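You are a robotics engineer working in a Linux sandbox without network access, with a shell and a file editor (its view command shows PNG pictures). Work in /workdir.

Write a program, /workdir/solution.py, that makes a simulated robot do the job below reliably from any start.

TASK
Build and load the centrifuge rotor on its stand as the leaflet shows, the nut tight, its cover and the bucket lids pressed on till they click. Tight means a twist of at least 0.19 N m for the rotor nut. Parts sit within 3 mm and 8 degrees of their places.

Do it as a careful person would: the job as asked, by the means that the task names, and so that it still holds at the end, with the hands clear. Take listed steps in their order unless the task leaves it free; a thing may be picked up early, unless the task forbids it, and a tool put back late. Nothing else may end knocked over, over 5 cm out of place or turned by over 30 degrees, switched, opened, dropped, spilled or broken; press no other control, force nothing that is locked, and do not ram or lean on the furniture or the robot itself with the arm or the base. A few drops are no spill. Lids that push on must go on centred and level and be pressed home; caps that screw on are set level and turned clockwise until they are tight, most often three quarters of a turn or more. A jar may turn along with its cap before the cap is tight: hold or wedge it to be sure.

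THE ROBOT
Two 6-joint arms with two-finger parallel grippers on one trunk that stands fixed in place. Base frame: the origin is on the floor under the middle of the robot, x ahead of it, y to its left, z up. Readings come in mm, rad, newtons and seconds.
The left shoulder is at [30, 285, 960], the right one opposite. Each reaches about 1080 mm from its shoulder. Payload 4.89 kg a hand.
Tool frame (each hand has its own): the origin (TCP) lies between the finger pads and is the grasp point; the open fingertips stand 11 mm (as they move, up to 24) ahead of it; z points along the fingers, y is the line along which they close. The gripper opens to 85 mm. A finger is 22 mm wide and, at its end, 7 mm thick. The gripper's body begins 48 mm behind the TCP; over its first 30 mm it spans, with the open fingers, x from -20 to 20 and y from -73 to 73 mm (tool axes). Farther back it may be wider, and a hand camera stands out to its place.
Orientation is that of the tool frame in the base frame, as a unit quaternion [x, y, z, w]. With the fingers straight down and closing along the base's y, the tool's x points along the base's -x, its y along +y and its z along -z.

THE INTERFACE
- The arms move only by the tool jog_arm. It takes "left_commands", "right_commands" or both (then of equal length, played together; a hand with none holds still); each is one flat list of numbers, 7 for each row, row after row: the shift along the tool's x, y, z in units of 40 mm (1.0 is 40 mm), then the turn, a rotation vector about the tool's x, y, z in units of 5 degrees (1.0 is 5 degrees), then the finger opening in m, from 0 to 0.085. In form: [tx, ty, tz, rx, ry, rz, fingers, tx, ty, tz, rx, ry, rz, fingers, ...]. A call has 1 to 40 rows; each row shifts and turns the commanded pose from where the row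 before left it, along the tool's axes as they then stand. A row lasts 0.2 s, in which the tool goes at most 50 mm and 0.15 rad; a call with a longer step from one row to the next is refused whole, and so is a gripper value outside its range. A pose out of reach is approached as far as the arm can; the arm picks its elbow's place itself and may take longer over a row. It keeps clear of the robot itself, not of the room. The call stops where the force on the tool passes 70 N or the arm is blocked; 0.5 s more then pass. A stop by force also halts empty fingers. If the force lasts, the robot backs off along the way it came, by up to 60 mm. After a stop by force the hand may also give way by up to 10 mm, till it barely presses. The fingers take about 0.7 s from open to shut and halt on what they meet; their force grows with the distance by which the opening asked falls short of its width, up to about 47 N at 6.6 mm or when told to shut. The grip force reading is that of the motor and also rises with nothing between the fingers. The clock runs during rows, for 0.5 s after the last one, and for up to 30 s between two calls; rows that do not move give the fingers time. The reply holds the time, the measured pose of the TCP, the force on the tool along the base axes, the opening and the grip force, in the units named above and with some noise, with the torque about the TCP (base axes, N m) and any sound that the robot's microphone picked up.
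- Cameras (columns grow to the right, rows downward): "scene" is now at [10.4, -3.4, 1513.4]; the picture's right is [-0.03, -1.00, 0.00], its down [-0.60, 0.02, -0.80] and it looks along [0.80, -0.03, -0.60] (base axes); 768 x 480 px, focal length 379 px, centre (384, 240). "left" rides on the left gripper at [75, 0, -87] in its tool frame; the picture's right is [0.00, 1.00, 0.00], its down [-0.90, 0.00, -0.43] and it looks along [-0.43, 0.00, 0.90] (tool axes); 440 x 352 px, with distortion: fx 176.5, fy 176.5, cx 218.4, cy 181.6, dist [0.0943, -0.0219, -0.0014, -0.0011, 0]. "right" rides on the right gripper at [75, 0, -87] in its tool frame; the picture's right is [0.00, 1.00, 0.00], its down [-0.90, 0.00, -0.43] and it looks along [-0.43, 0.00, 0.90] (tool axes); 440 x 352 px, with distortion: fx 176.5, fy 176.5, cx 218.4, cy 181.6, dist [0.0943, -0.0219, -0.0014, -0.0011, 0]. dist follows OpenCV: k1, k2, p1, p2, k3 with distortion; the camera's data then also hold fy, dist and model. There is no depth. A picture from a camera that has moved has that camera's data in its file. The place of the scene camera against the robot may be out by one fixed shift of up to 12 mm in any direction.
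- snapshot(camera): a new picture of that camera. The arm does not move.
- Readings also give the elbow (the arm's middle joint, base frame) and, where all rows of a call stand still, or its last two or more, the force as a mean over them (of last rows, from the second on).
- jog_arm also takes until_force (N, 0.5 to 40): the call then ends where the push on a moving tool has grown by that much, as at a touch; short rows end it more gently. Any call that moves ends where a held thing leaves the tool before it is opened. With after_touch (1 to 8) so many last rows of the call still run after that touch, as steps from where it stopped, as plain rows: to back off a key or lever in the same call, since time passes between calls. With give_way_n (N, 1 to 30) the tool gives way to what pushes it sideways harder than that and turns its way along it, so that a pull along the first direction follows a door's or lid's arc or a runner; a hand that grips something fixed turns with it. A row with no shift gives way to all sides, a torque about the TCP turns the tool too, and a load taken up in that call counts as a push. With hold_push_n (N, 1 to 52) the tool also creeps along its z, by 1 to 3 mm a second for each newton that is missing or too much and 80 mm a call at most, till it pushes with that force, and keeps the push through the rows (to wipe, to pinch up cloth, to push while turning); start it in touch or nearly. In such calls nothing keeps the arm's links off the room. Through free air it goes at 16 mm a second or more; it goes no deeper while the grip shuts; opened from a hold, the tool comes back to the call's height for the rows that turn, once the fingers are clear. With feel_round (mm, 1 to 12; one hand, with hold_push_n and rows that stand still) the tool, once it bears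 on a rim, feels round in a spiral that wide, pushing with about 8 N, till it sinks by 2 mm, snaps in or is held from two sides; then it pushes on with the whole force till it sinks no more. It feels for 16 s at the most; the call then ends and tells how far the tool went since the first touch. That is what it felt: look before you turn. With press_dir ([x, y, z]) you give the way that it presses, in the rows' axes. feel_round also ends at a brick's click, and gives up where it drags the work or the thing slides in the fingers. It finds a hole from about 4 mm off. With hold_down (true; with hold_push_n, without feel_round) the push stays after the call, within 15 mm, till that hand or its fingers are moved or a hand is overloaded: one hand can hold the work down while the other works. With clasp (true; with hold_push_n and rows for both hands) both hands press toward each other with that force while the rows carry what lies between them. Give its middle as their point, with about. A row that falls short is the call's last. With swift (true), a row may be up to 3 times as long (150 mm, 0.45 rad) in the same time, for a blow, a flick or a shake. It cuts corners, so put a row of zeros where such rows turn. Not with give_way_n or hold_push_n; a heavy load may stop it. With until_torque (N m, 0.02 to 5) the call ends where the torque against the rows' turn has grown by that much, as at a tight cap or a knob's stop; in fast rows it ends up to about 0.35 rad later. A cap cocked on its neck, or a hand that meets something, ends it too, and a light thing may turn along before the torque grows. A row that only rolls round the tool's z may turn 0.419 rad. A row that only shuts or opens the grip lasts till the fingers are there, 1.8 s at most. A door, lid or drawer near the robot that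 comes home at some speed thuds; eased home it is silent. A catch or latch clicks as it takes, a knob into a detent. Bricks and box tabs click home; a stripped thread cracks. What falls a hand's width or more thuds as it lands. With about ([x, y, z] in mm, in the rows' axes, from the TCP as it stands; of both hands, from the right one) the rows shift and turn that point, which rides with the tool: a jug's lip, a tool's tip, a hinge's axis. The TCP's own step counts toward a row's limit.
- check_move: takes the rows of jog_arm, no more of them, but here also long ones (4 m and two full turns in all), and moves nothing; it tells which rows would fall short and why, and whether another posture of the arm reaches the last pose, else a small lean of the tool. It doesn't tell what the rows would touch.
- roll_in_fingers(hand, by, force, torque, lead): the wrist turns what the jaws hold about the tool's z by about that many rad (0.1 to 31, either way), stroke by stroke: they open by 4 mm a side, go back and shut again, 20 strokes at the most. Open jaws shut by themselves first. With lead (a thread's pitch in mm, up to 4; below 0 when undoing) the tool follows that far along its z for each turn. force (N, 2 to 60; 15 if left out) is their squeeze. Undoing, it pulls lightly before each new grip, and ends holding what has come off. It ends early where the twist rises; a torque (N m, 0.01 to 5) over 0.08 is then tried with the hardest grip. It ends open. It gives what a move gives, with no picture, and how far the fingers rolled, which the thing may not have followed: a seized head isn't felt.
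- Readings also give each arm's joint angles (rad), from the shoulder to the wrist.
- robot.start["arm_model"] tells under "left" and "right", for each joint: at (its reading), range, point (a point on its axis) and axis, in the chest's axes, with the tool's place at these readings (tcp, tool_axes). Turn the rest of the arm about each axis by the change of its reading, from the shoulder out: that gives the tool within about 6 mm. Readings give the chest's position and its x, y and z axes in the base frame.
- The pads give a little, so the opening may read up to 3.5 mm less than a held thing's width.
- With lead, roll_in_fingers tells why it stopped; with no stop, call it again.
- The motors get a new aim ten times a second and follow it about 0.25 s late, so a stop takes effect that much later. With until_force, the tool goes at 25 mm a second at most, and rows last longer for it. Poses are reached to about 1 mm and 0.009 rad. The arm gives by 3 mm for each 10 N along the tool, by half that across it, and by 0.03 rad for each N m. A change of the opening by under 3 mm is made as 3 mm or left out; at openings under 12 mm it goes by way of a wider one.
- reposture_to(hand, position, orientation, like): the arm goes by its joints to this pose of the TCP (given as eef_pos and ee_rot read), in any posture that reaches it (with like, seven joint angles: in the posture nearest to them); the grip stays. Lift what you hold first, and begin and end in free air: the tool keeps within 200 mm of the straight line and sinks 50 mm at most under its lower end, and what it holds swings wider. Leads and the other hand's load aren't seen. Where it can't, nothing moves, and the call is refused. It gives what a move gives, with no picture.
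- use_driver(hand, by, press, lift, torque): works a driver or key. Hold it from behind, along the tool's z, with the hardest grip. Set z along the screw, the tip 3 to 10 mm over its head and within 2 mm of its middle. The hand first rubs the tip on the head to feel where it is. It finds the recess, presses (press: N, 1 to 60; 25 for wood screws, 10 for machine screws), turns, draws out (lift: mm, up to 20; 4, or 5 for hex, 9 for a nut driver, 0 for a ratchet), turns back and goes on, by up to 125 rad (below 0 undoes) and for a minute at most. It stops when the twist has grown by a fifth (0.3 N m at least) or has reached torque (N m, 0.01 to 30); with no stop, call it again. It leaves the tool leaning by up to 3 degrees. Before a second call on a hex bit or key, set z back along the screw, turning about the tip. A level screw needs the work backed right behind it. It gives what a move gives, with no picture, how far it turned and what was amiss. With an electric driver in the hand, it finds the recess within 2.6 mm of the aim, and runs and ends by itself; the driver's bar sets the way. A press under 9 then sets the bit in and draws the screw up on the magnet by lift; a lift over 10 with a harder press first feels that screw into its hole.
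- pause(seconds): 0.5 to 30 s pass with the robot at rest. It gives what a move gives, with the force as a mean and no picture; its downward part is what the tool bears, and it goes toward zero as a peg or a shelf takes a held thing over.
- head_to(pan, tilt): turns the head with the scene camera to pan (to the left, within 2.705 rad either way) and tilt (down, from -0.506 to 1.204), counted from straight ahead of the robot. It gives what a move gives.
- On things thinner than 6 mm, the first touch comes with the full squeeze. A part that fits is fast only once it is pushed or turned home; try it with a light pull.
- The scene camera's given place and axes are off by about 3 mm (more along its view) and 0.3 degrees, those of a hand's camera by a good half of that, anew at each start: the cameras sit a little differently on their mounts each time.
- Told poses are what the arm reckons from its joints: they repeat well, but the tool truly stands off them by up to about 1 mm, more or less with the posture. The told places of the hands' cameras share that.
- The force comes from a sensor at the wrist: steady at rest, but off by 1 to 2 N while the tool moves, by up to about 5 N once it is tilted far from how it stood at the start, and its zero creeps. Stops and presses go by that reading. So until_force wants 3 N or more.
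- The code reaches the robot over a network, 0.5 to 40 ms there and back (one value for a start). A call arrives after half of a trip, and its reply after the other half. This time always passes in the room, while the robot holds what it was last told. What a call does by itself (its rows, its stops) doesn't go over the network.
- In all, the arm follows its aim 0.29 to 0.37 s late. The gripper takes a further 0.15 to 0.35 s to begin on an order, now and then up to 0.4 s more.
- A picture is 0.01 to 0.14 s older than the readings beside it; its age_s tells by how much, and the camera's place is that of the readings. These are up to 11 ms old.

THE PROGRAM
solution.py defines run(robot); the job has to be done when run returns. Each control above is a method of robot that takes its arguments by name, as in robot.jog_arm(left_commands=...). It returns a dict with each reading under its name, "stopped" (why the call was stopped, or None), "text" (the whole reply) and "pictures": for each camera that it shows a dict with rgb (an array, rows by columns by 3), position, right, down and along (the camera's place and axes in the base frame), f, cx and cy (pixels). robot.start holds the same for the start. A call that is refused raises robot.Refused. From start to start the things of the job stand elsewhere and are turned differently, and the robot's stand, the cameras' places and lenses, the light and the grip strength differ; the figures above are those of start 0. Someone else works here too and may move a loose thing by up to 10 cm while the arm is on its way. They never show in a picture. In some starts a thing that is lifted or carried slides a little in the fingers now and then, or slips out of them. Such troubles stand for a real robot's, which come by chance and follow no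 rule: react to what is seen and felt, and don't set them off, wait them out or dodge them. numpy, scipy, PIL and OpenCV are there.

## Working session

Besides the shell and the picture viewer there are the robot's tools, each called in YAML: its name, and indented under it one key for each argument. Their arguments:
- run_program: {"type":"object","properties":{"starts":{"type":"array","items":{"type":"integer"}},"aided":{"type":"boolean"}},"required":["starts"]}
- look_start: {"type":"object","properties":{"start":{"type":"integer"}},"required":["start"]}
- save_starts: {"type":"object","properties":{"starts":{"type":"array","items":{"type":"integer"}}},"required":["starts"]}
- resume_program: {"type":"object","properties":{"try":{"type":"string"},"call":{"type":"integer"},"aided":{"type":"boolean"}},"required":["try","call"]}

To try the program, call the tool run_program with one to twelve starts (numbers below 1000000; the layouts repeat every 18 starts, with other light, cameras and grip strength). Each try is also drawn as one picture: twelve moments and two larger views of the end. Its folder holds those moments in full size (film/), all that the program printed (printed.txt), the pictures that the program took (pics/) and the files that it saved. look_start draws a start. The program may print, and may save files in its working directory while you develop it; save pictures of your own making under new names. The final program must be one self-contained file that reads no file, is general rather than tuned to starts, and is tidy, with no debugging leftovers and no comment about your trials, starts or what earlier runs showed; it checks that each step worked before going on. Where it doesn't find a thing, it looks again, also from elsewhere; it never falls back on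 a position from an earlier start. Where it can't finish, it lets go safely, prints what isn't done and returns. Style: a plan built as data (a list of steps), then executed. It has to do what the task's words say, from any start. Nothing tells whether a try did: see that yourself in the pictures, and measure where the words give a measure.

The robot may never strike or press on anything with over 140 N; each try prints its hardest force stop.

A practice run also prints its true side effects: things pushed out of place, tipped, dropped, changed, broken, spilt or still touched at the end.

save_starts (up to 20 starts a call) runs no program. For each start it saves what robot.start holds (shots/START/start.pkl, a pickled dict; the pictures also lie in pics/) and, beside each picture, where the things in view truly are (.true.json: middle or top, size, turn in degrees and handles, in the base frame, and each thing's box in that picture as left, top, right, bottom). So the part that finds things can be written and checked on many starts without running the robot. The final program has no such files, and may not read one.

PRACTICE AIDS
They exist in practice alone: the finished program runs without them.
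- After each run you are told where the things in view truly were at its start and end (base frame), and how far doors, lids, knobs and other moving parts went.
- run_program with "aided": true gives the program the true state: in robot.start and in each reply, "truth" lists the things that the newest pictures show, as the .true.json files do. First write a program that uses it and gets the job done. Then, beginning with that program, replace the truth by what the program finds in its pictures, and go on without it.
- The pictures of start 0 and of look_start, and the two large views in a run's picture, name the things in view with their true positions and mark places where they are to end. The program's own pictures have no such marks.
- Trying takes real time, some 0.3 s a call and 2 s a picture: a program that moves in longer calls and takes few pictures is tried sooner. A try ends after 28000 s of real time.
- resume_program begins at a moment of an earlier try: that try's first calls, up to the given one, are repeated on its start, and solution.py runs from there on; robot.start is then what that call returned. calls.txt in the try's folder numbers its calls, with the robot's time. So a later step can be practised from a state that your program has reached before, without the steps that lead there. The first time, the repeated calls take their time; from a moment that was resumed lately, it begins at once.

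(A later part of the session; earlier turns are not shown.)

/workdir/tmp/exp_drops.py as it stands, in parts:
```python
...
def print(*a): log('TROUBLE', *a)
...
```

run_program:
  starts: [112,113,114,115,116,117,118,119,120,121,122,123]
  aided: false

```text
start 112: the program ran to its end; ended at 3628 s after 545 calls; force stops 0; side effects: cf nut on the floor; picture: runs/049_start112/film.png
truly, at the start (base frame, mm): centrifuge rotor middle [717.0, 296.0, 916.0], turned -92.0 degrees; clamp washer middle [745.0, 174.0, 903.0], turned -119.0 degrees; rotor bucket middle [865.0, -117.0, 939.0], turned -62.0 degrees; tube sleeve middle [780.0, -129.0, 923.0], turned -84.0 degrees; crude oil tube middle [941.0, 349.0, 956.0], turned -116.0 degrees; rotor bucket middle [883.0, -206.0, 939.0], turned -88.0 degrees; tube sleeve middle [773.0, -228.0, 923.0], turned -57.0 degrees; crude oil tube middle [917.0, 298.0, 956.0], turned -116.0 degrees; rotor bucket middle [884.0, -290.0, 939.0], turned -90.0 degrees; tube sleeve middle [771.0, -299.0, 923.0], turned -103.0 degrees; crude oil tube middle [893.0, 248.0, 956.0], turned -116.0 degrees; rotor bucket middle [891.0, -426.0, 939.0], turned -93.0 degrees; tube sleeve middle [796.0, -375.0, 923.0], turned -111.0 degrees; crude oil tube middle [869.0, 197.0, 956.0], turned -116.0 degrees; rotor nut middle [638.0, 44.0, 910.0], turned -111.0 degrees; nut cover middle [703.0, 50.0, 906.0], turned -77.0 degrees
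truly, at the end (base frame, mm): centrifuge rotor middle [820.0, 50.0, 982.0], turned -90.0 degrees; clamp washer middle [821.0, 50.0, 1001.0], turned -129.0 degrees; rotor bucket middle [859.0, -112.0, 939.0], turned -50.0 degrees; tube sleeve middle [780.0, -129.0, 923.0], turned -84.0 degrees; crude oil tube middle [933.0, 335.0, 956.0], turned -111.0 degrees; rotor bucket middle [883.0, -206.0, 939.0], turned -88.0 degrees; tube sleeve middle [773.0, -228.0, 923.0], turned -57.0 degrees; crude oil tube middle [913.0, 283.0, 956.0], turned -111.0 degrees; rotor bucket middle [884.0, -290.0, 939.0], turned -90.0 degrees; tube sleeve middle [771.0, -299.0, 923.0], turned -103.0 degrees; crude oil tube middle [893.0, 230.0, 956.0], turned -111.0 degrees; rotor bucket middle [891.0, -426.0, 939.0], turned -93.0 degrees; tube sleeve middle [796.0, -375.0, 923.0], turned -111.0 degrees; crude oil tube middle [873.0, 176.0, 957.0], turned -111.0 degrees; rotor nut middle [662.0, -1114.0, 14.0], turned -149.0 degrees; nut cover middle [703.0, 50.0, 906.0], turned -77.0 degrees
rotor: the rotor is not where it was
nut: it does not get tight
nut: the nut is not where it was
nut: the nut is not where it was
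nut: the nut is not where it was
nut: none is found that the fingers can get at
nut: the nut is not where it was
nut: none is found that the fingers can get at
nut: the nut is not where it was
nut: none is found that the fingers can get at
nut: the nut is not where it was
nut: the nut is not where it was
nut: the nut is not where it was
nut: the nut is not where it was
nut: the nut is not where it was
nut: the nut is not where it was
nut: the nut is not where it was
Stopped: the nut could not be fitted.
Not done: nut, cover, bucket for fork 0, bucket for fork 1, bucket for fork 3, bucket for fork 2, sleeve for fork 0, sleeve for fork 1, sleeve for fork 3, sleeve for fork 2, tube for fork 0, tube for fork 1, tube for fork 3, tube for fork 2, lid for fork 0, lid for fork 1, lid for fork 3, lid for fork 2

start 113: the program ran to its end; ended at 1304 s after 512 calls; force stops 0; side effects: none; picture: runs/049_start113/film.png
truly, at the start (base frame, mm): centrifuge rotor middle [692.0, 346.0, 916.0], turned -95.0 degrees; clamp washer middle [596.0, 53.0, 903.0], turned -58.0 degrees; rotor bucket middle [894.0, -113.0, 939.0], turned -107.0 degrees; tube sleeve middle [761.0, -116.0, 923.0], turned -55.0 degrees; crude oil tube middle [901.0, 451.0, 956.0], turned -112.0 degrees; rotor bucket middle [859.0, -224.0, 939.0], turned -102.0 degrees; tube sleeve middle [749.0, -224.0, 923.0], turned -105.0 degrees; crude oil tube middle [881.0, 399.0, 956.0], turned -112.0 degrees; rotor bucket middle [963.0, -207.0, 939.0], turned -117.0 degrees; tube sleeve middle [760.0, -301.0, 923.0], turned -77.0 degrees; crude oil tube middle [860.0, 347.0, 956.0], turned -112.0 degrees; rotor bucket middle [969.0, -394.0, 939.0], turned -94.0 degrees; tube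 sleeve middle [766.0, -394.0, 923.0], turned -122.0 degrees; crude oil tube middle [840.0, 295.0, 956.0], turned -112.0 degrees; rotor nut middle [672.0, 179.0, 910.0], turned -62.0 degrees; nut cover middle [627.0, -41.0, 906.0], turned -58.0 degrees
truly, at the end (base frame, mm): centrifuge rotor middle [820.0, 50.0, 982.0], turned -90.0 degrees; clamp washer middle [820.0, 50.0, 1001.0], turned -51.0 degrees; rotor bucket middle [886.0, 51.0, 961.0], turned -180.0 degrees; crude oil tube middle [818.0, -16.0, 979.0], turned -157.0 degrees; rotor bucket middle [820.0, -16.0, 961.0], turned -90.0 degrees; tube sleeve middle [819.0, -16.0, 985.0], turned -90.0 degrees; crude oil tube middle [752.0, 49.0, 979.0], turned -142.0 degrees; rotor bucket middle [820.0, 116.0, 961.0], turned -90.0 degrees; rotor bucket middle [754.0, 49.0, 961.0], turned 0.0 degrees; tube sleeve middle [753.0, 49.0, 985.0], turned 143.0 degrees; rotor nut middle [820.0, 50.0, 1015.0], turned -69.0 degrees; nut cover middle [820.0, 50.0, 1025.0], turned -58.0 degrees; bucket lid middle [820.0, 116.0, 1014.0], turned -63.0 degrees; bucket lid middle [886.0, 51.0, 1014.0], turned -60.0 degrees; bucket lid middle [753.0, 49.0, 1014.0], turned -58.0 degrees; bucket lid middle [820.0, -16.0, 1014.0], turned -115.0 degrees
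sleeve for fork 1: it has slipped out of the fingers
sleeve for fork 2: it has slipped out of the fingers
The rotor is built and loaded.

start 114: the program ran to its end; ended at 1190 s after 463 calls; force stops 0; side effects: none; picture: runs/049_start114/film.png
truly, at the start (base frame, mm): centrifuge rotor middle [697.0, 346.0, 916.0], turned -101.0 degrees; clamp washer middle [670.0, 140.0, 903.0], turned -124.0 degrees; rotor bucket middle [865.0, -95.0, 939.0], turned -57.0 degrees; tube sleeve middle [712.0, -121.0, 923.0], turned -66.0 degrees; crude oil tube middle [932.0, 395.0, 956.0], turned -110.0 degrees; rotor bucket middle [859.0, -190.0, 939.0], turned -101.0 degrees; tube sleeve middle [780.0, -230.0, 923.0], turned -88.0 degrees; crude oil tube middle [913.0, 342.0, 956.0], turned -110.0 degrees; rotor bucket middle [868.0, -278.0, 939.0], turned -101.0 degrees; tube sleeve middle [773.0, -297.0, 923.0], turned -58.0 degrees; crude oil tube middle [895.0, 290.0, 956.0], turned -110.0 degrees; rotor bucket middle [982.0, -385.0, 939.0], turned -106.0 degrees; tube sleeve middle [749.0, -412.0, 923.0], turned -65.0 degrees; crude oil tube middle [876.0, 237.0, 956.0], turned -110.0 degrees; rotor nut middle [594.0, 44.0, 910.0], turned -106.0 degrees; nut cover middle [620.0, -18.0, 906.0], turned -89.0 degrees
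truly, at the end (base frame, mm): centrifuge rotor middle [820.0, 50.0, 982.0], turned -90.0 degrees; clamp washer middle [820.0, 50.0, 1001.0], turned -135.0 degrees; rotor bucket middle [886.0, 50.0, 961.0], turned 0.0 degrees; crude oil tube middle [819.0, -15.0, 979.0], turned -158.0 degrees; rotor bucket middle [820.0, 117.0, 961.0], turned -90.0 degrees; crude oil tube middle [754.0, 50.0, 979.0], turned -130.0 degrees; rotor bucket middle [754.0, 50.0, 961.0], turned -180.0 degrees; tube sleeve middle [820.0, -16.0, 985.0], turned -39.0 degrees; rotor bucket middle [820.0, -16.0, 961.0], turned -90.0 degrees; tube sleeve middle [754.0, 50.0, 985.0], turned -35.0 degrees; rotor nut middle [820.0, 50.0, 1015.0], turned -97.0 degrees; nut cover middle [820.0, 50.0, 1025.0], turned -79.0 degrees; bucket lid middle [886.0, 50.0, 1014.0], turned -86.0 degrees; bucket lid middle [820.0, 117.0, 1014.0], turned -58.0 degrees; bucket lid middle [820.0, -16.0, 1014.0], turned -88.0 degrees; bucket lid middle [754.0, 50.0, 1014.0], turned -35.0 degrees
bucket for fork 3: it has slipped out of the fingers
The rotor is built and loaded.

start 115: the program ran to its end; ended at 1077 s after 418 calls; force stops 0; side effects: none; picture: runs/049_start115/film.png
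truly, at the start (base frame, mm): centrifuge rotor middle [703.0, 262.0, 916.0], turned -93.0 degrees; clamp washer middle [590.0, 84.0, 903.0], turned -78.0 degrees; rotor bucket middle [876.0, -137.0, 939.0], turned -71.0 degrees; tube sleeve middle [727.0, -136.0, 923.0], turned -84.0 degrees; crude oil tube middle [930.0, 411.0, 956.0], turned -117.0 degrees; rotor bucket middle [892.0, -208.0, 939.0], turned -93.0 degrees; tube sleeve middle [732.0, -220.0, 923.0], turned -81.0 degrees; crude oil tube middle [905.0, 361.0, 956.0], turned -117.0 degrees; rotor bucket middle [861.0, -300.0, 939.0], turned -111.0 degrees; tube sleeve middle [808.0, -210.0, 923.0], turned -84.0 degrees; crude oil tube middle [879.0, 311.0, 956.0], turned -117.0 degrees; rotor bucket middle [957.0, -312.0, 939.0], turned -109.0 degrees; tube sleeve middle [853.0, -397.0, 923.0], turned -127.0 degrees; crude oil tube middle [854.0, 262.0, 956.0], turned -117.0 degrees; rotor nut middle [690.0, -1.0, 910.0], turned -96.0 degrees; nut cover middle [612.0, -22.0, 906.0], turned -53.0 degrees
truly, at the end (base frame, mm): centrifuge rotor middle [820.0, 50.0, 982.0], turned -89.0 degrees; clamp washer middle [820.0, 50.0, 1001.0], turned -77.0 degrees; rotor bucket middle [886.0, 51.0, 961.0], turned 1.0 degrees; crude oil tube middle [755.0, 51.0, 979.0], turned -146.0 degrees; rotor bucket middle [819.0, 116.0, 961.0], turned -89.0 degrees; tube sleeve middle [821.0, -15.0, 985.0], turned -67.0 degrees; crude oil tube middle [821.0, -14.0, 979.0], turned -146.0 degrees; rotor bucket middle [821.0, -15.0, 961.0], turned -89.0 degrees; rotor bucket middle [755.0, 50.0, 961.0], turned 1.0 degrees; tube sleeve middle [755.0, 50.0, 985.0], turned -95.0 degrees; rotor nut middle [820.0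, 50.0, 1015.0], turned -105.0 degrees; nut cover middle [820.0, 50.0, 1025.0], turned -44.0 degrees; bucket lid middle [886.0, 51.0, 1014.0], turned -57.0 degrees; bucket lid middle [819.0, 116.0, 1014.0], turned -105.0 degrees; bucket lid middle [821.0, -15.0, 1014.0], turned -47.0 degrees; bucket lid middle [755.0, 50.0, 1014.0], turned -91.0 degrees
The rotor is built and loaded.

start 116: the program ran to its end; ended at 1071 s after 431 calls; force stops 0; side effects: none; picture: runs/049_start116/film.png
truly, at the start (base frame, mm): centrifuge rotor middle [700.0, 318.0, 916.0], turned -61.0 degrees; clamp washer middle [641.0, 122.0, 903.0], turned -76.0 degrees; rotor bucket middle [844.0, -120.0, 939.0], turned -121.0 degrees; tube sleeve middle [762.0, -99.0, 923.0], turned -97.0 degrees; crude oil tube middle [929.0, 379.0, 956.0], turned -113.0 degrees; rotor bucket middle [956.0, -228.0, 939.0], turned -87.0 degrees; tube sleeve middle [759.0, -207.0, 923.0], turned -97.0 degrees; crude oil tube middle [907.0, 328.0, 956.0], turned -113.0 degrees; rotor bucket middle [934.0, -309.0, 939.0], turned -91.0 degrees; tube sleeve middle [759.0, -316.0, 923.0], turned -76.0 degrees; crude oil tube middle [885.0, 276.0, 956.0], turned -113.0 degrees; rotor bucket middle [855.0, -397.0, 939.0], turned -67.0 degrees; tube sleeve middle [663.0, -369.0, 923.0], turned -61.0 degrees; crude oil tube middle [863.0, 225.0, 956.0], turned -113.0 degrees; rotor nut middle [605.0, 35.0, 910.0], turned -115.0 degrees; nut cover middle [635.0, -16.0, 906.0], turned -88.0 degrees
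truly, at the end (base frame, mm): centrifuge rotor middle [820.0, 50.0, 982.0], turned -90.0 degrees; clamp washer middle [820.0, 50.0, 1001.0], turned -77.0 degrees; rotor bucket middle [886.0, 50.0, 961.0], turned -180.0 degrees; crude oil tube middle [754.0, 50.0, 979.0], turned -144.0 degrees; rotor bucket middle [820.0, 116.0, 961.0], turned -91.0 degrees; crude oil tube middle [819.0, -15.0, 979.0], turned -174.0 degrees; rotor bucket middle [820.0, -15.0, 961.0], turned -90.0 degrees; tube sleeve middle [754.0, 50.0, 985.0], turned -54.0 degrees; rotor bucket middle [754.0, 50.0, 961.0], turned 0.0 degrees; tube sleeve middle [820.0, -15.0, 985.0], turned -30.0 degrees; rotor nut middle [820.0, 50.0, 1015.0], turned -103.0 degrees; nut cover middle [820.0, 50.0, 1025.0], turned -78.0 degrees; bucket lid middle [886.0, 50.0, 1014.0], turned -87.0 degrees; bucket lid middle [820.0, 116.0, 1014.0], turned -52.0 degrees; bucket lid middle [820.0, -15.0, 1014.0], turned -53.0 degrees; bucket lid middle [754.0, 50.0, 1014.0], turned -62.0 degrees
The rotor is built and loaded.

start 117: the program ran to its end; ended at 1067 s after 422 calls; force stops 0; side effects: none; picture: runs/049_start117/film.png
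truly, at the start (base frame, mm): centrifuge rotor middle [686.0, 344.0, 916.0], turned -83.0 degrees; clamp washer middle [633.0, 110.0, 903.0], turned -63.0 degrees; rotor bucket middle [880.0, -126.0, 939.0], turned -111.0 degrees; tube sleeve middle [728.0, -71.0, 923.0], turned -83.0 degrees; crude oil tube middle [869.0, 419.0, 956.0], turned -92.0 degrees; rotor bucket middle [852.0, -205.0, 939.0], turned -101.0 degrees; tube sleeve middle [738.0, -183.0, 923.0], turned -86.0 degrees; crude oil tube middle [867.0, 363.0, 956.0], turned -92.0 degrees; rotor bucket middle [958.0, -267.0, 939.0], turned -120.0 degrees; tube sleeve middle [686.0, -284.0, 923.0], turned -114.0 degrees; crude oil tube middle [865.0, 307.0, 956.0], turned -92.0 degrees; rotor bucket middle [849.0, -345.0, 939.0], turned -127.0 degrees; tube sleeve middle [770.0, -272.0, 923.0], turned -101.0 degrees; crude oil tube middle [863.0, 251.0, 956.0], turned -92.0 degrees; rotor nut middle [696.0, 103.0, 910.0], turned -77.0 degrees; nut cover middle [616.0, 11.0, 906.0], turned -53.0 degrees
truly, at the end (base frame, mm): centrifuge rotor middle [820.0, 50.0, 982.0], turned -90.0 degrees; clamp washer middle [820.0, 50.0, 1001.0], turned -62.0 degrees; rotor bucket middle [887.0, 51.0, 961.0], turned -180.0 degrees; crude oil tube middle [755.0, 49.0, 979.0], turned -122.0 degrees; rotor bucket middle [821.0, -16.0, 961.0], turned -89.0 degrees; tube sleeve middle [821.0, -17.0, 985.0], turned -70.0 degrees; crude oil tube middle [821.0, -18.0, 979.0], turned -82.0 degrees; rotor bucket middle [819.0, 116.0, 961.0], turned -91.0 degrees; tube sleeve middle [754.0, 48.0, 985.0], turned -94.0 degrees; rotor bucket middle [754.0, 49.0, 961.0], turned 180.0 degrees; rotor nut middle [820.0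, 50.0, 1015.0], turned -70.0 degrees; nut cover middle [820.0, 50.0, 1025.0], turned -43.0 degrees; bucket lid middle [887.0, 50.0, 1014.0], turned -78.0 degrees; bucket lid middle [819.0, 116.0, 1014.0], turned -94.0 degrees; bucket lid middle [821.0, -16.0, 1014.0], turned -54.0 degrees; bucket lid middle [754.0, 49.0, 1014.0], turned -83.0 degrees
The rotor is built and loaded.

start 118: the program ran to its end; ended at 1079 s after 426 calls; force stops 0; side effects: none; picture: runs/049_start118/film.png
truly, at the start (base frame, mm): centrifuge rotor middle [697.0, 284.0, 916.0], turned -80.0 degrees; clamp washer middle [674.0, 68.0, 903.0], turned -97.0 degrees; rotor bucket middle [938.0, -100.0, 939.0], turned -79.0 degrees; tube sleeve middle [835.0, -132.0, 923.0], turned -117.0 degrees; crude oil tube middle [846.0, 369.0, 956.0], turned -61.0 degrees; rotor bucket middle [884.0, -227.0, 939.0], turned -84.0 degrees; tube sleeve middle [764.0, -107.0, 923.0], turned -93.0 degrees; crude oil tube middle [873.0, 320.0, 956.0], turned -61.0 degrees; rotor bucket middle [893.0, -305.0, 939.0], turned -67.0 degrees; tube sleeve middle [759.0, -193.0, 923.0], turned -69.0 degrees; crude oil tube middle [900.0, 271.0, 956.0], turned -61.0 degrees; rotor bucket middle [904.0, -396.0, 939.0], turned -76.0 degrees; tube sleeve middle [718.0, -321.0, 923.0], turned -104.0 degrees; crude oil tube middle [927.0, 222.0, 956.0], turned -61.0 degrees; rotor nut middle [695.0, 129.0, 910.0], turned -93.0 degrees; nut cover middle [600.0, -57.0, 906.0], turned -124.0 degrees
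truly, at the end (base frame, mm): centrifuge rotor middle [820.0, 50.0, 982.0], turned -90.0 degrees; clamp washer middle [820.0, 50.0, 1001.0], turned -98.0 degrees; rotor bucket middle [820.0, 116.0, 961.0], turned -90.0 degrees; rotor bucket middle [820.0, -15.0, 961.0], turned -89.0 degrees; tube sleeve middle [820.0, 117.0, 985.0], turned -73.0 degrees; crude oil tube middle [819.0, -16.0, 979.0], turned -70.0 degrees; rotor bucket middle [886.0, 51.0, 961.0], turned 0.0 degrees; tube sleeve middle [819.0, -16.0, 985.0], turned -61.0 degrees; crude oil tube middle [820.0, 117.0, 979.0], turned -61.0 degrees; rotor bucket middle [755.0, 49.0, 961.0], turned 0.0 degrees; rotor nut middle [820.0, 50.0, 1015.0], turned -95.0 degrees; nut cover middle [820.0, 50.0, 1025.0], turned -114.0 degrees; bucket lid middle [886.0, 51.0, 1014.0], turned -96.0 degrees; bucket lid middle [820.0, 116.0, 1014.0], turned -67.0 degrees; bucket lid middle [820.0, -15.0, 1014.0], turned -63.0 degrees; bucket lid middle [755.0, 49.0, 1014.0], turned -46.0 degrees
The rotor is built and loaded.

start 119: the program ran to its end; ended at 1152 s after 468 calls; force stops 0; side effects: none; picture: runs/049_start119/film.png
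truly, at the start (base frame, mm): centrifuge rotor middle [705.0, 308.0, 916.0], turned -104.0 degrees; clamp washer middle [644.0, 88.0, 903.0], turned -87.0 degrees; rotor bucket middle [871.0, -99.0, 939.0], turned -72.0 degrees; tube sleeve middle [692.0, -36.0, 923.0], turned -71.0 degrees; crude oil tube middle [891.0, 369.0, 956.0], turned -101.0 degrees; rotor bucket middle [879.0, -215.0, 939.0], turned -115.0 degrees; tube sleeve middle [660.0, -189.0, 923.0], turned -56.0 degrees; crude oil tube middle [881.0, 314.0, 956.0], turned -101.0 degrees; rotor bucket middle [991.0, -262.0, 939.0], turned -82.0 degrees; tube sleeve middle [879.0, -295.0, 923.0], turned -66.0 degrees; crude oil tube middle [871.0, 259.0, 956.0], turned -101.0 degrees; rotor bucket middle [1002.0, -359.0, 939.0], turned -136.0 degrees; tube sleeve middle [776.0, -321.0, 923.0], turned -89.0 degrees; crude oil tube middle [860.0, 204.0, 956.0], turned -101.0 degrees; rotor nut middle [720.0, 164.0, 910.0], turned -121.0 degrees; nut cover middle [671.0, 25.0, 906.0], turned -103.0 degrees
truly, at the end (base frame, mm): centrifuge rotor middle [820.0, 50.0, 982.0], turned -90.0 degrees; clamp washer middle [820.0, 50.0, 1001.0], turned -90.0 degrees; rotor bucket middle [887.0, 51.0, 961.0], turned 0.0 degrees; rotor bucket middle [820.0, 116.0, 961.0], turned -90.0 degrees; crude oil tube middle [819.0, -14.0, 979.0], turned -128.0 degrees; rotor bucket middle [755.0, 51.0, 961.0], turned 0.0 degrees; tube sleeve middle [819.0, -15.0, 985.0], turned -45.0 degrees; rotor bucket middle [820.0, -15.0, 961.0], turned -90.0 degrees; tube sleeve middle [755.0, 51.0, 985.0], turned -64.0 degrees; crude oil tube middle [755.0, 52.0, 979.0], turned 179.0 degrees; rotor nut middle [820.0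, 50.0, 1015.0], turned -143.0 degrees; nut cover middle [820.0, 50.0, 1025.0], turned -93.0 degrees; bucket lid middle [820.0, 116.0, 1014.0], turned -99.0 degrees; bucket lid middle [887.0, 51.0, 1014.0], turned -60.0 degrees; bucket lid middle [820.0, -15.0, 1014.0], turned -23.0 degrees; bucket lid middle [755.0, 51.0, 1014.0], turned -63.0 degrees
tube for fork 3: the tube is not where it was
tube for fork 3: it has slipped out of the fingers
The rotor is built and loaded.

start 120: the program ran to its end; ended at 1146 s after 471 calls; force stops 0; side effects: none; picture: runs/049_start120/film.png
truly, at the start (base frame, mm): centrifuge rotor middle [692.0, 266.0, 916.0], turned -66.0 degrees; clamp washer middle [684.0, 123.0, 903.0], turned -81.0 degrees; rotor bucket middle [862.0, -138.0, 939.0], turned -77.0 degrees; tube sleeve middle [695.0, -149.0, 923.0], turned -101.0 degrees; crude oil tube middle [870.0, 445.0, 956.0], turned -96.0 degrees; rotor bucket middle [953.0, -192.0, 939.0], turned -108.0 degrees; tube sleeve middle [769.0, -190.0, 923.0], turned -116.0 degrees; crude oil tube middle [864.0, 389.0, 956.0], turned -96.0 degrees; rotor bucket middle [932.0, -280.0, 939.0], turned -122.0 degrees; tube sleeve middle [850.0, -271.0, 923.0], turned -78.0 degrees; crude oil tube middle [858.0, 334.0, 956.0], turned -96.0 degrees; rotor bucket middle [911.0, -411.0, 939.0], turned -122.0 degrees; tube sleeve middle [819.0, -343.0, 923.0], turned -112.0 degrees; crude oil tube middle [852.0, 278.0, 956.0], turned -96.0 degrees; rotor nut middle [628.0, 48.0, 910.0], turned -60.0 degrees; nut cover middle [693.0, 34.0, 906.0], turned -70.0 degrees
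truly, at the end (base frame, mm): centrifuge rotor middle [820.0, 50.0, 982.0], turned -90.0 degrees; clamp washer middle [820.0, 50.0, 1001.0], turned -82.0 degrees; rotor bucket middle [886.0, 49.0, 961.0], turned 0.0 degrees; rotor bucket middle [821.0, 116.0, 961.0], turned -90.0 degrees; crude oil tube middle [753.0, 50.0, 979.0], turned -126.0 degrees; rotor bucket middle [754.0, 50.0, 961.0], turned 180.0 degrees; tube sleeve middle [819.0, -16.0, 985.0], turned -56.0 degrees; crude oil tube middle [819.0, -15.0, 979.0], turned -77.0 degrees; rotor bucket middle [820.0, -16.0, 961.0], turned -91.0 degrees; tube sleeve middle [754.0, 50.0, 985.0], turned -83.0 degrees; rotor nut middle [820.0, 50.0, 1015.0], turned -50.0 degrees; nut cover middle [820.0, 50.0, 1025.0], turned -50.0 degrees; bucket lid middle [886.0, 49.0, 1014.0], turned -66.0 degrees; bucket lid middle [821.0, 116.0, 1014.0], turned -57.0 degrees; bucket lid middle [820.0, -16.0, 1014.0], turned -52.0 degrees; bucket lid middle [754.0, 50.0, 1014.0], turned -86.0 degrees
lid for fork 1: the lid is not where it was
The rotor is built and loaded.

start 121: the program ran to its end; ended at 1061 s after 418 calls; force stops 0; side effects: none; picture: runs/049_start121/film.png
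truly, at the start (base frame, mm): centrifuge rotor middle [693.0, 269.0, 916.0], turned -103.0 degrees; clamp washer middle [690.0, 41.0, 903.0], turned -94.0 degrees; rotor bucket middle [878.0, -121.0, 939.0], turned -46.0 degrees; tube sleeve middle [752.0, -125.0, 923.0], turned -114.0 degrees; crude oil tube middle [873.0, 395.0, 956.0], turned -68.0 degrees; rotor bucket middle [844.0, -205.0, 939.0], turned -104.0 degrees; tube sleeve middle [740.0, -229.0, 923.0], turned -100.0 degrees; crude oil tube middle [894.0, 343.0, 956.0], turned -68.0 degrees; rotor bucket middle [840.0, -275.0, 939.0], turned -89.0 degrees; tube sleeve middle [738.0, -315.0, 923.0], turned -104.0 degrees; crude oil tube middle [916.0, 291.0, 956.0], turned -68.0 degrees; rotor bucket middle [872.0, -399.0, 939.0], turned -101.0 degrees; tube sleeve middle [762.0, -425.0, 923.0], turned -74.0 degrees; crude oil tube middle [937.0, 240.0, 956.0], turned -68.0 degrees; rotor nut middle [727.0, -56.0, 910.0], turned -121.0 degrees; nut cover middle [659.0, -43.0, 906.0], turned -95.0 degrees
truly, at the end (base frame, mm): centrifuge rotor middle [820.0, 50.0, 982.0], turned -89.0 degrees; clamp washer middle [820.0, 50.0, 1001.0], turned -114.0 degrees; rotor bucket middle [886.0, 51.0, 961.0], turned 0.0 degrees; crude oil tube middle [753.0, 51.0, 979.0], turned -97.0 degrees; rotor bucket middle [820.0, 116.0, 961.0], turned -89.0 degrees; tube sleeve middle [819.0, -15.0, 985.0], turned -91.0 degrees; crude oil tube middle [819.0, -15.0, 979.0], turned -77.0 degrees; rotor bucket middle [820.0, -15.0, 961.0], turned -89.0 degrees; rotor bucket middle [753.0, 50.0, 961.0], turned 1.0 degrees; tube sleeve middle [753.0, 50.0, 985.0], turned -46.0 degrees; rotor nut middle [820.0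, 50.0, 1015.0], turned -51.0 degrees; nut cover middle [820.0, 50.0, 1025.0], turned -125.0 degrees; bucket lid middle [820.0, 116.0, 1014.0], turned -77.0 degrees; bucket lid middle [886.0, 51.0, 1014.0], turned -66.0 degrees; bucket lid middle [820.0, -15.0, 1014.0], turned -106.0 degrees; bucket lid middle [753.0, 50.0, 1014.0], turned -105.0 degrees
The rotor is built and loaded.

start 122: the program ran to its end; ended at 1057 s after 426 calls; force stops 0; side effects: none; picture: runs/049_start122/film.png
truly, at the start (base frame, mm): centrifuge rotor middle [672.0, 288.0, 916.0], turned -88.0 degrees; clamp washer middle [596.0, 62.0, 903.0], turned -90.0 degrees; rotor bucket middle [873.0, -114.0, 939.0], turned -57.0 degrees; tube sleeve middle [684.0, -73.0, 923.0], turned -84.0 degrees; crude oil tube middle [855.0, 395.0, 956.0], turned -69.0 degrees; rotor bucket middle [973.0, -183.0, 939.0], turned -126.0 degrees; tube sleeve middle [763.0, -88.0, 923.0], turned -100.0 degrees; crude oil tube middle [875.0, 343.0, 956.0], turned -69.0 degrees; rotor bucket middle [932.0, -267.0, 939.0], turned -80.0 degrees; tube sleeve middle [770.0, -305.0, 923.0], turned -90.0 degrees; crude oil tube middle [895.0, 290.0, 956.0], turned -69.0 degrees; rotor bucket middle [843.0, -262.0, 939.0], turned -111.0 degrees; tube sleeve middle [869.0, -403.0, 923.0], turned -111.0 degrees; crude oil tube middle [914.0, 238.0, 956.0], turned -69.0 degrees; rotor nut middle [731.0, 163.0, 910.0], turned -83.0 degrees; nut cover middle [648.0, -16.0, 906.0], turned -61.0 degrees
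truly, at the end (base frame, mm): centrifuge rotor middle [820.0, 50.0, 982.0], turned -89.0 degrees; clamp washer middle [820.0, 50.0, 1001.0], turned -97.0 degrees; rotor bucket middle [886.0, 52.0, 961.0], turned 1.0 degrees; crude oil tube middle [756.0, 48.0, 979.0], turned -99.0 degrees; rotor bucket middle [818.0, 116.0, 961.0], turned -89.0 degrees; crude oil tube middle [819.0, -17.0, 979.0], turned -68.0 degrees; rotor bucket middle [755.0, 48.0, 961.0], turned 1.0 degrees; tube sleeve middle [820.0, -17.0, 985.0], turned -68.0 degrees; rotor bucket middle [821.0, -16.0, 961.0], turned -89.0 degrees; tube sleeve middle [755.0, 48.0, 985.0], turned -78.0 degrees; rotor nut middle [820.0, 50.0, 1015.0], turned -83.0 degrees; nut cover middle [820.0, 50.0, 1025.0], turned -51.0 degrees; bucket lid middle [886.0, 52.0, 1014.0], turned -72.0 degrees; bucket lid middle [818.0, 116.0, 1014.0], turned -63.0 degrees; bucket lid middle [821.0, -16.0, 1014.0], turned -100.0 degrees; bucket lid middle [755.0, 48.0, 1014.0], turned -45.0 degrees
The rotor is built and loaded.

start 123: the program ran to its end; ended at 1078 s after 446 calls; force stops 0; side effects: none; picture: runs/049_start123/film.png
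truly, at the start (base frame, mm): centrifuge rotor middle [705.0, 310.0, 916.0], turned -91.0 degrees; clamp washer middle [613.0, 159.0, 903.0], turned -102.0 degrees; rotor bucket middle [894.0, -114.0, 939.0], turned -67.0 degrees; tube sleeve middle [800.0, -87.0, 923.0], turned -68.0 degrees; crude oil tube middle [856.0, 458.0, 956.0], turned -85.0 degrees; rotor bucket middle [841.0, -206.0, 939.0], turned -104.0 degrees; tube sleeve middle [720.0, -212.0, 923.0], turned -94.0 degrees; crude oil tube middle [860.0, 402.0, 956.0], turned -85.0 degrees; rotor bucket middle [878.0, -293.0, 939.0], turned -117.0 degrees; tube sleeve middle [760.0, -279.0, 923.0], turned -93.0 degrees; crude oil tube middle [864.0, 346.0, 956.0], turned -85.0 degrees; rotor bucket middle [958.0, -385.0, 939.0], turned -87.0 degrees; tube sleeve middle [758.0, -411.0, 923.0], turned -57.0 degrees; crude oil tube middle [869.0, 291.0, 956.0], turned -85.0 degrees; rotor nut middle [670.0, 56.0, 910.0], turned -82.0 degrees; nut cover middle [597.0, -13.0, 906.0], turned -100.0 degrees
truly, at the end (base frame, mm): centrifuge rotor middle [820.0, 50.0, 982.0], turned -89.0 degrees; clamp washer middle [820.0, 50.0, 1001.0], turned -96.0 degrees; rotor bucket middle [886.0, 51.0, 961.0], turned 1.0 degrees; rotor bucket middle [822.0, -16.0, 961.0], turned -89.0 degrees; tube sleeve middle [753.0, 49.0, 985.0], turned -83.0 degrees; crude oil tube middle [753.0, 50.0, 979.0], turned -114.0 degrees; rotor bucket middle [818.0, 116.0, 961.0], turned -89.0 degrees; rotor bucket middle [754.0, 49.0, 961.0], turned -178.0 degrees; rotor nut middle [820.0, 50.0, 1015.0], turned -81.0 degrees; nut cover middle [820.0, 50.0, 1025.0], turned -81.0 degrees; bucket lid middle [887.0, 51.0,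 1014.0], turned -70.0 degrees; bucket lid middle [818.0, 116.0, 1014.0], turned -96.0 degrees; bucket lid middle [822.0, -16.0, 1014.0], turned -113.0 degrees; bucket lid middle [754.0, 49.0, 1014.0], turned -53.0 degrees
bucket for fork 2: it has slipped out of the fingers
sleeve for fork 1: the sleeve is not where it was
The rotor is built and loaded.
```

```bash
cd /workdir; ls runs/049_start112 runs/049_start112/film; ls runs/049_start112/pics | head -80 | tr '\n' ' '; sed -n 55,135p runs/049_start112/calls.txt | cut -c1-260
```

```text
runs/049_start112:
calls.txt
film
film.png
pics
printed.txt
solution.py

runs/049_start112/film:
00_0s.png
01_48s.png
02_104s.png
03_149s.png
04_411s.png
05_763s.png
06_1229s.png
07_1623s.png
08_2025s.png
09_2383s.png
10_2955s.png
11_3628s.png
000_left.json 000_left.png 000_right.json 000_right.png 000_scene.json 000_scene.png 005_scene.json 005_scene.png 008_right.json 008_right.png 010_right.json 010_right.png 013_right.json 013_right.png 016_right.json 016_right.png 019_right.json 019_right.png 024_left.json 024_left.png 026_left.json 026_left.png 029_left.json 029_left.png 032_left.json 032_left.png 035_left.json 035_left.png 038_left.json 038_left.png 040_left.json 040_left.png 049_left.json 049_left.png 052_left.json 052_left.png 063_left.json 063_left.png 066_left.json 066_left.png 073_left.json 073_left.png 075_left.json 075_left.png 083_left.json 083_left.png 085_left.json 085_left.png 092_left.json 092_left.png 095_left.json 095_left.png 131_left.json 131_left.png 133_left.json 133_left.png 135_left.json 135_left.png 137_left.json 137_left.png 140_left.json 140_left.png 142_left.json 142_left.png 146_right.json 146_right.png 148_right.json 148_right.png 150_right.json 150_right.png 152_right.json 152_right.png 155_right.json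 155_right.png 158_left.json 158_left.png 162_right.json 162_right.png 165_left.json 165_left.png 55 127.1 s snapshot
56 131.2 s jog_arm
57 131.2 s snapshot
58 132.7 s jog_arm
59 136.1 s jog_arm
60 137.2 s jog_arm
61 138.5 s jog_arm
62 140.4 s jog_arm
63 140.4 s snapshot
64 144.5 s jog_arm
65 144.5 s snapshot
66 146.1 s jog_arm
67 149.0 s jog_arm
68 150.5 s jog_arm
69 151.8 s jog_arm
70 153.2 s jog_arm
71 153.3 s snapshot
72 157.3 s jog_arm
73 157.4 s snapshot
74 158.9 s jog_arm
75 160.2 s jog_arm
76 162.0 s jog_arm
77 163.1 s jog_arm
78 184.9 s roll_in_fingers
79 231.9 s roll_in_fingers
80 263.1 s roll_in_fingers
81 301.4 s roll_in_fingers
82 344.5 s roll_in_fingers
83 376.2 s roll_in_fingers
84 411.2 s roll_in_fingers
85 433.6 s roll_in_fingers
86 453.5 s roll_in_fingers
87 489.8 s roll_in_fingers
88 527.8 s roll_in_fingers
89 570.9 s roll_in_fingers
90 614.0 s roll_in_fingers
91 643.4 s roll_in_fingers
92 681.6 s roll_in_fingers
93 683.0 s jog_arm
94 685.3 s jog_arm
95 689.4 s jog_arm
96 689.4 s snapshot
97 694.0 s jog_arm
98 694.0 s snapshot
99 698.7 s jog_arm
100 698.7 s snapshot
101 703.6 s jog_arm
102 703.6 s snapshot
103 720.5 s jog_arm
104 720.5 s snapshot
105 738.3 s jog_arm
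106 738.3 s snapshot
107 756.5 s jog_arm
108 762.6 s jog_arm
109 762.6 s snapshot
110 779.2 s jog_arm
111 779.2 s snapshot
112 787.4 s jog_arm
113 787.4 s snapshot
114 802.0 s jog_arm
115 802.1 s snapshot
116 818.6 s jog_arm
117 818.7 s snapshot
118 836.4 s jog_arm
119 842.1 s jog_arm
120 842.1 s snapshot
121 859.9 s jog_arm
122 864.7 s jog_arm
123 864.8 s snapshot
124 880.4 s jog_arm
125 886.3 s jog_arm
126 886.3 s snapshot
127 905.0 s jog_arm
128 910.2 s jog_arm
129 910.2 s snapshot
130 927.4 s jog_arm
131 933.3 s jog_arm
132 933.3 s snapshot
133 950.8 s jog_arm
134 950.8 s snapshot
135 968.1 s jog_arm
```

View /workdir/runs/049_start112/film.png

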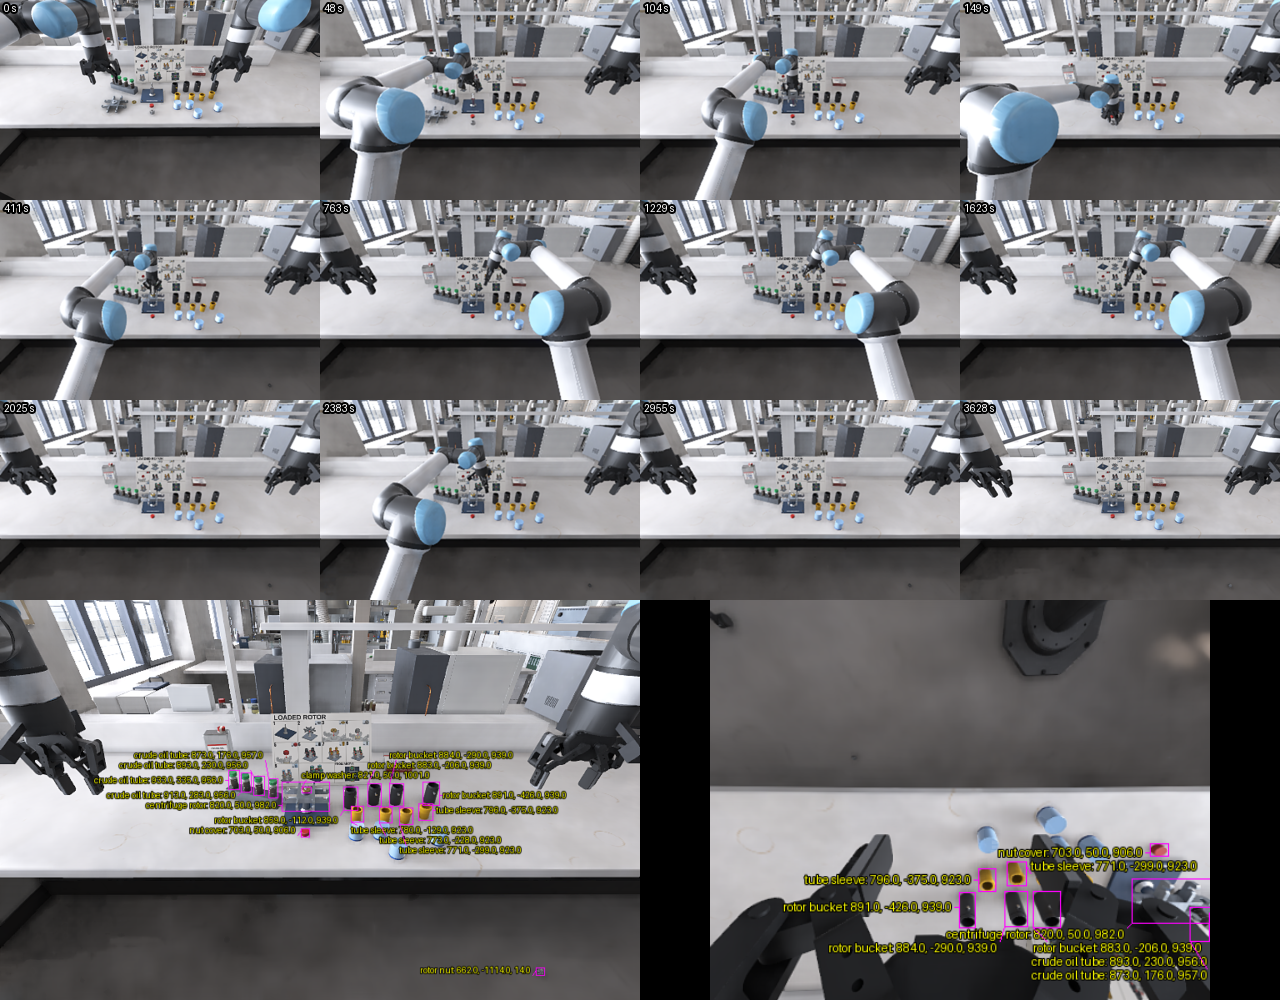

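```bash
cd /workdir; ls runs/049_start112/pics | grep png | tr '\n' ' ' | cut -c1-600; python3 - <<'E'
import cv2,numpy as np
ims=[]
for n in ('083_left','085_left','092_left','095_left','131_left','133_left'):
    im=cv2.imread('runs/049_start112/pics/%s.png'%n); im=cv2.rotate(im,cv2.ROTATE_180)
    c=cv2.resize(im[40:240,120:320],(480,480),interpolation=cv2.INTER_CUBIC); cv2.putText(c,n,(4,18),0,0.6,(0,0,255),2); ims.append(c)
cv2.imwrite('tmp/a.png',np.vstack([np.hstack(ims[:3]),np.hstack(ims[3:])]))
E
cat > solution.py <<'E'
def run(robot):
    print("\n".join(l[:260] for l in robot.start["text"].splitlines() if not l.startswith(("right_", "chest", "head", "truth", "left_joint", "left_elbow"))))
    for cam in ("left", "scene"):
        r = robot.snapshot(camera=cam)
        print([(t["name"], t["centre"], t["tilt"]) for t in r["truth"] if t["name"] in ("rotor nut", "clamp washer")])
E
```

```text
000_left.png 000_right.png 000_scene.png 005_scene.png 008_right.png 010_right.png 013_right.png 016_right.png 019_right.png 024_left.png 026_left.png 029_left.png 032_left.png 035_left.png 038_left.png 040_left.png 049_left.png 052_left.png 063_left.png 066_left.png 073_left.png 075_left.png 083_left.png 085_left.png 092_left.png 095_left.png 131_left.png 133_left.png 135_left.png 137_left.png 140_left.png 142_left.png 146_right.png 148_right.png 150_right.png 152_right.png 155_right.png 158_left.png 162_right.png 165_left.png 168_right.png 172_left.png 174_left.png 178_right.png 181_left.png
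```

View /workdir/tmp/a.png

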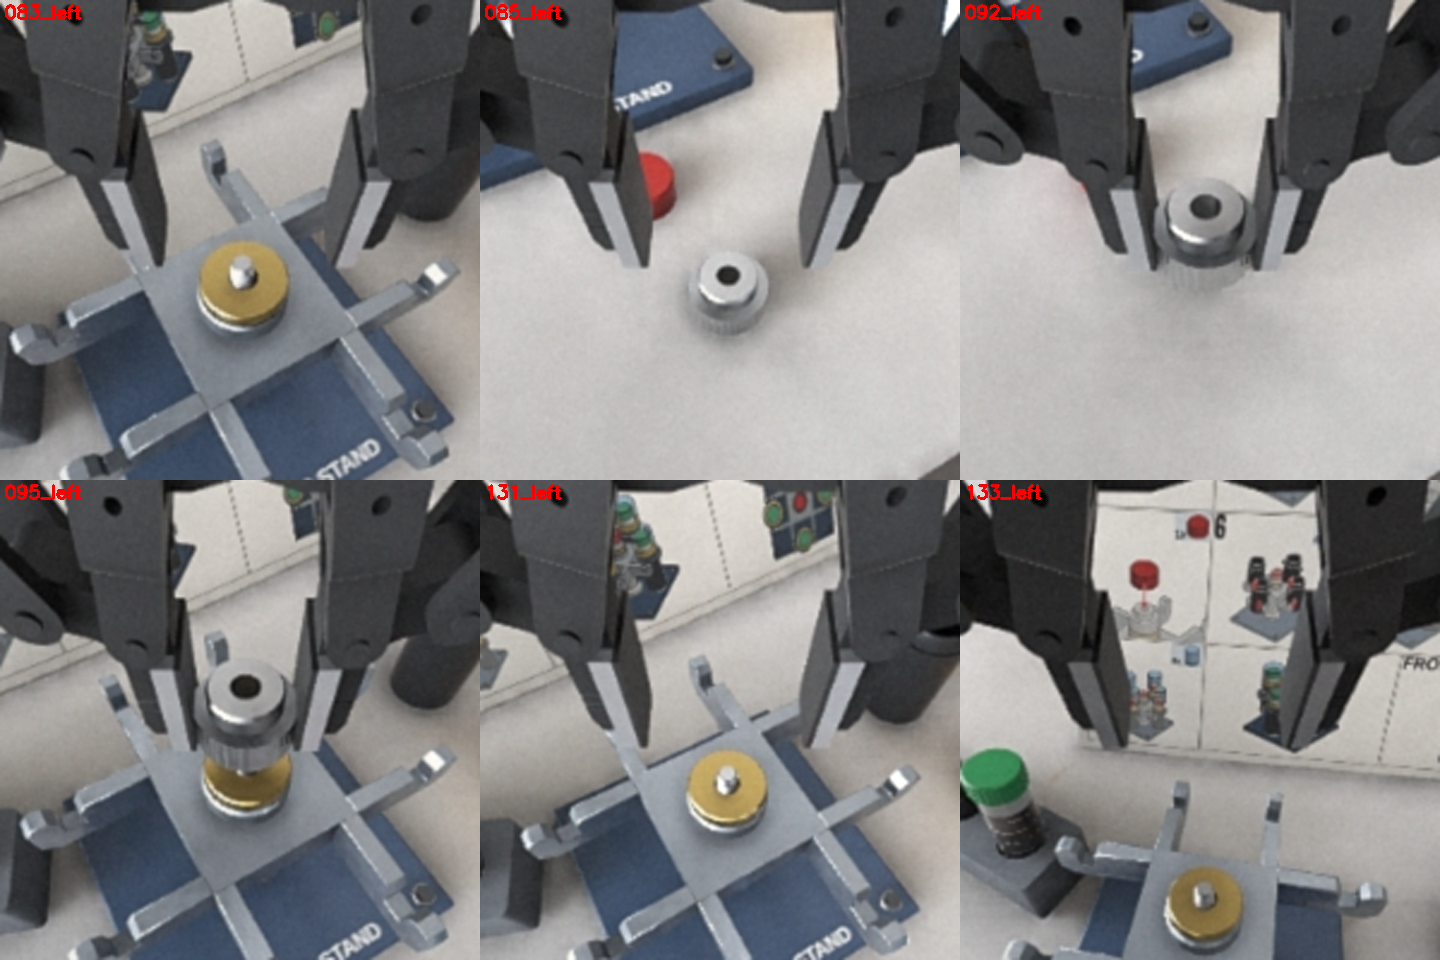

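resume_program:
  try: "049_start112"
  call: 77
  aided: true

```text
start 112: the program ran to its end; ended at 163 s after 2 calls; force stops 0; side effects: cf nut is still touched; picture: runs/050_start112/film.png
truly, at the start (base frame, mm): centrifuge rotor middle [717.0, 296.0, 916.0], turned -92.0 degrees; clamp washer middle [745.0, 174.0, 903.0], turned -119.0 degrees; rotor bucket middle [865.0, -117.0, 939.0], turned -62.0 degrees; tube sleeve middle [780.0, -129.0, 923.0], turned -84.0 degrees; crude oil tube middle [941.0, 349.0, 956.0], turned -116.0 degrees; rotor bucket middle [883.0, -206.0, 939.0], turned -88.0 degrees; tube sleeve middle [773.0, -228.0, 923.0], turned -57.0 degrees; crude oil tube middle [917.0, 298.0, 956.0], turned -116.0 degrees; rotor bucket middle [884.0, -290.0, 939.0], turned -90.0 degrees; tube sleeve middle [771.0, -299.0, 923.0], turned -103.0 degrees; crude oil tube middle [893.0, 248.0, 956.0], turned -116.0 degrees; rotor bucket middle [891.0, -426.0, 939.0], turned -93.0 degrees; tube sleeve middle [796.0, -375.0, 923.0], turned -111.0 degrees; crude oil tube middle [869.0, 197.0, 956.0], turned -116.0 degrees; rotor nut middle [638.0, 44.0, 910.0], turned -111.0 degrees; nut cover middle [703.0, 50.0, 906.0], turned -77.0 degrees
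truly, at the end (base frame, mm): centrifuge rotor middle [820.0, 50.0, 982.0], turned -90.0 degrees; clamp washer middle [820.0, 49.0, 1001.0], turned -129.0 degrees; rotor bucket middle [865.0, -117.0, 939.0], turned -62.0 degrees; tube sleeve middle [780.0, -129.0, 923.0], turned -84.0 degrees; crude oil tube middle [933.0, 335.0, 956.0], turned -111.0 degrees; rotor bucket middle [883.0, -206.0, 939.0], turned -88.0 degrees; tube sleeve middle [773.0, -228.0, 923.0], turned -57.0 degrees; crude oil tube middle [913.0, 283.0, 956.0], turned -111.0 degrees; rotor bucket middle [884.0, -290.0, 939.0], turned -90.0 degrees; tube sleeve middle [771.0, -299.0, 923.0], turned -103.0 degrees; crude oil tube middle [893.0, 230.0, 956.0], turned -111.0 degrees; rotor bucket middle [891.0, -426.0, 939.0], turned -93.0 degrees; tube sleeve middle [796.0, -375.0, 923.0], turned -111.0 degrees; crude oil tube middle [873.0, 176.0, 957.0], turned -111.0 degrees; rotor nut middle [823.0, 47.0, 1024.0], turned -97.0 degrees; nut cover middle [703.0, 50.0, 906.0], turned -77.0 degrees
clock: 163.1
left_eef_pos: [818.3, 50.4, 1039.1]
left_ee_rot: [0.258, 0.966, -0.002, 0.008]
left_wrist_force: [0.4, 0.9, -0.4]
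left_mean force: [0.56, 0.85, -0.13]
left_wrist_torque: [-0.14, 0.08, 0.01]
left_opening: 27.7
left_gripper_force: 33.6
left joints allow a turn about the tool's z of: [2.793, -3.142]
[('clamp washer', [820.0, 49.0, 1001.0], 0), ('rotor nut', [823.0, 47.0, 1024.0], 1)]
[('clamp washer', [820.0, 49.0, 1001.0], 0), ('rotor nut', [823.0, 47.0, 1024.0], 1)]
```

resume_program:
  try: "049_start112"
  call: 78
  aided: true

```text
start 112: the program ran to its end; ended at 185 s after 2 calls; force stops 0; side effects: cf nut on the floor; picture: runs/051_start112/film.png
truly, at the start (base frame, mm): centrifuge rotor middle [717.0, 296.0, 916.0], turned -92.0 degrees; clamp washer middle [745.0, 174.0, 903.0], turned -119.0 degrees; rotor bucket middle [865.0, -117.0, 939.0], turned -62.0 degrees; tube sleeve middle [780.0, -129.0, 923.0], turned -84.0 degrees; crude oil tube middle [941.0, 349.0, 956.0], turned -116.0 degrees; rotor bucket middle [883.0, -206.0, 939.0], turned -88.0 degrees; tube sleeve middle [773.0, -228.0, 923.0], turned -57.0 degrees; crude oil tube middle [917.0, 298.0, 956.0], turned -116.0 degrees; rotor bucket middle [884.0, -290.0, 939.0], turned -90.0 degrees; tube sleeve middle [771.0, -299.0, 923.0], turned -103.0 degrees; crude oil tube middle [893.0, 248.0, 956.0], turned -116.0 degrees; rotor bucket middle [891.0, -426.0, 939.0], turned -93.0 degrees; tube sleeve middle [796.0, -375.0, 923.0], turned -111.0 degrees; crude oil tube middle [869.0, 197.0, 956.0], turned -116.0 degrees; rotor nut middle [638.0, 44.0, 910.0], turned -111.0 degrees; nut cover middle [703.0, 50.0, 906.0], turned -77.0 degrees
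truly, at the end (base frame, mm): centrifuge rotor middle [820.0, 50.0, 982.0], turned -90.0 degrees; clamp washer middle [821.0, 50.0, 1001.0], turned -129.0 degrees; rotor bucket middle [865.0, -117.0, 939.0], turned -62.0 degrees; tube sleeve middle [780.0, -129.0, 923.0], turned -84.0 degrees; crude oil tube middle [933.0, 335.0, 956.0], turned -111.0 degrees; rotor bucket middle [883.0, -206.0, 939.0], turned -88.0 degrees; tube sleeve middle [773.0, -228.0, 923.0], turned -57.0 degrees; crude oil tube middle [913.0, 283.0, 956.0], turned -111.0 degrees; rotor bucket middle [884.0, -290.0, 939.0], turned -90.0 degrees; tube sleeve middle [771.0, -299.0, 923.0], turned -103.0 degrees; crude oil tube middle [893.0, 230.0, 956.0], turned -111.0 degrees; rotor bucket middle [891.0, -426.0, 939.0], turned -93.0 degrees; tube sleeve middle [796.0, -375.0, 923.0], turned -111.0 degrees; crude oil tube middle [873.0, 176.0, 957.0], turned -111.0 degrees; rotor nut middle [662.0, -1114.0, 14.0], turned -149.0 degrees; nut cover middle [703.0, 50.0, 906.0], turned -77.0 degrees
clock: 184.9
left_eef_pos: [818.4, 50.3, 1035.9]
left_ee_rot: [-0.089, 0.996, -0.007, 0.005]
left_wrist_force: [0.1, 1.1, -0.5]
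left_mean force: [0.04, 1.09, -0.4]
left_wrist_torque: [-0.19, -0.03, 0.05]
left_opening: 7.2
left_gripper_force: 33.6
heard: thud, thud
fingers rolled: 2.443
strokes: 2
stopped: the grip shut on nothing
[('clamp washer', [821.0, 50.0, 1001.0], 0), ('rotor nut', [662.0, -1114.0, 14.0], 90)]
[('clamp washer', [821.0, 50.0, 1001.0], 0), ('rotor nut', [662.0, -1114.0, 14.0], 90)]
```

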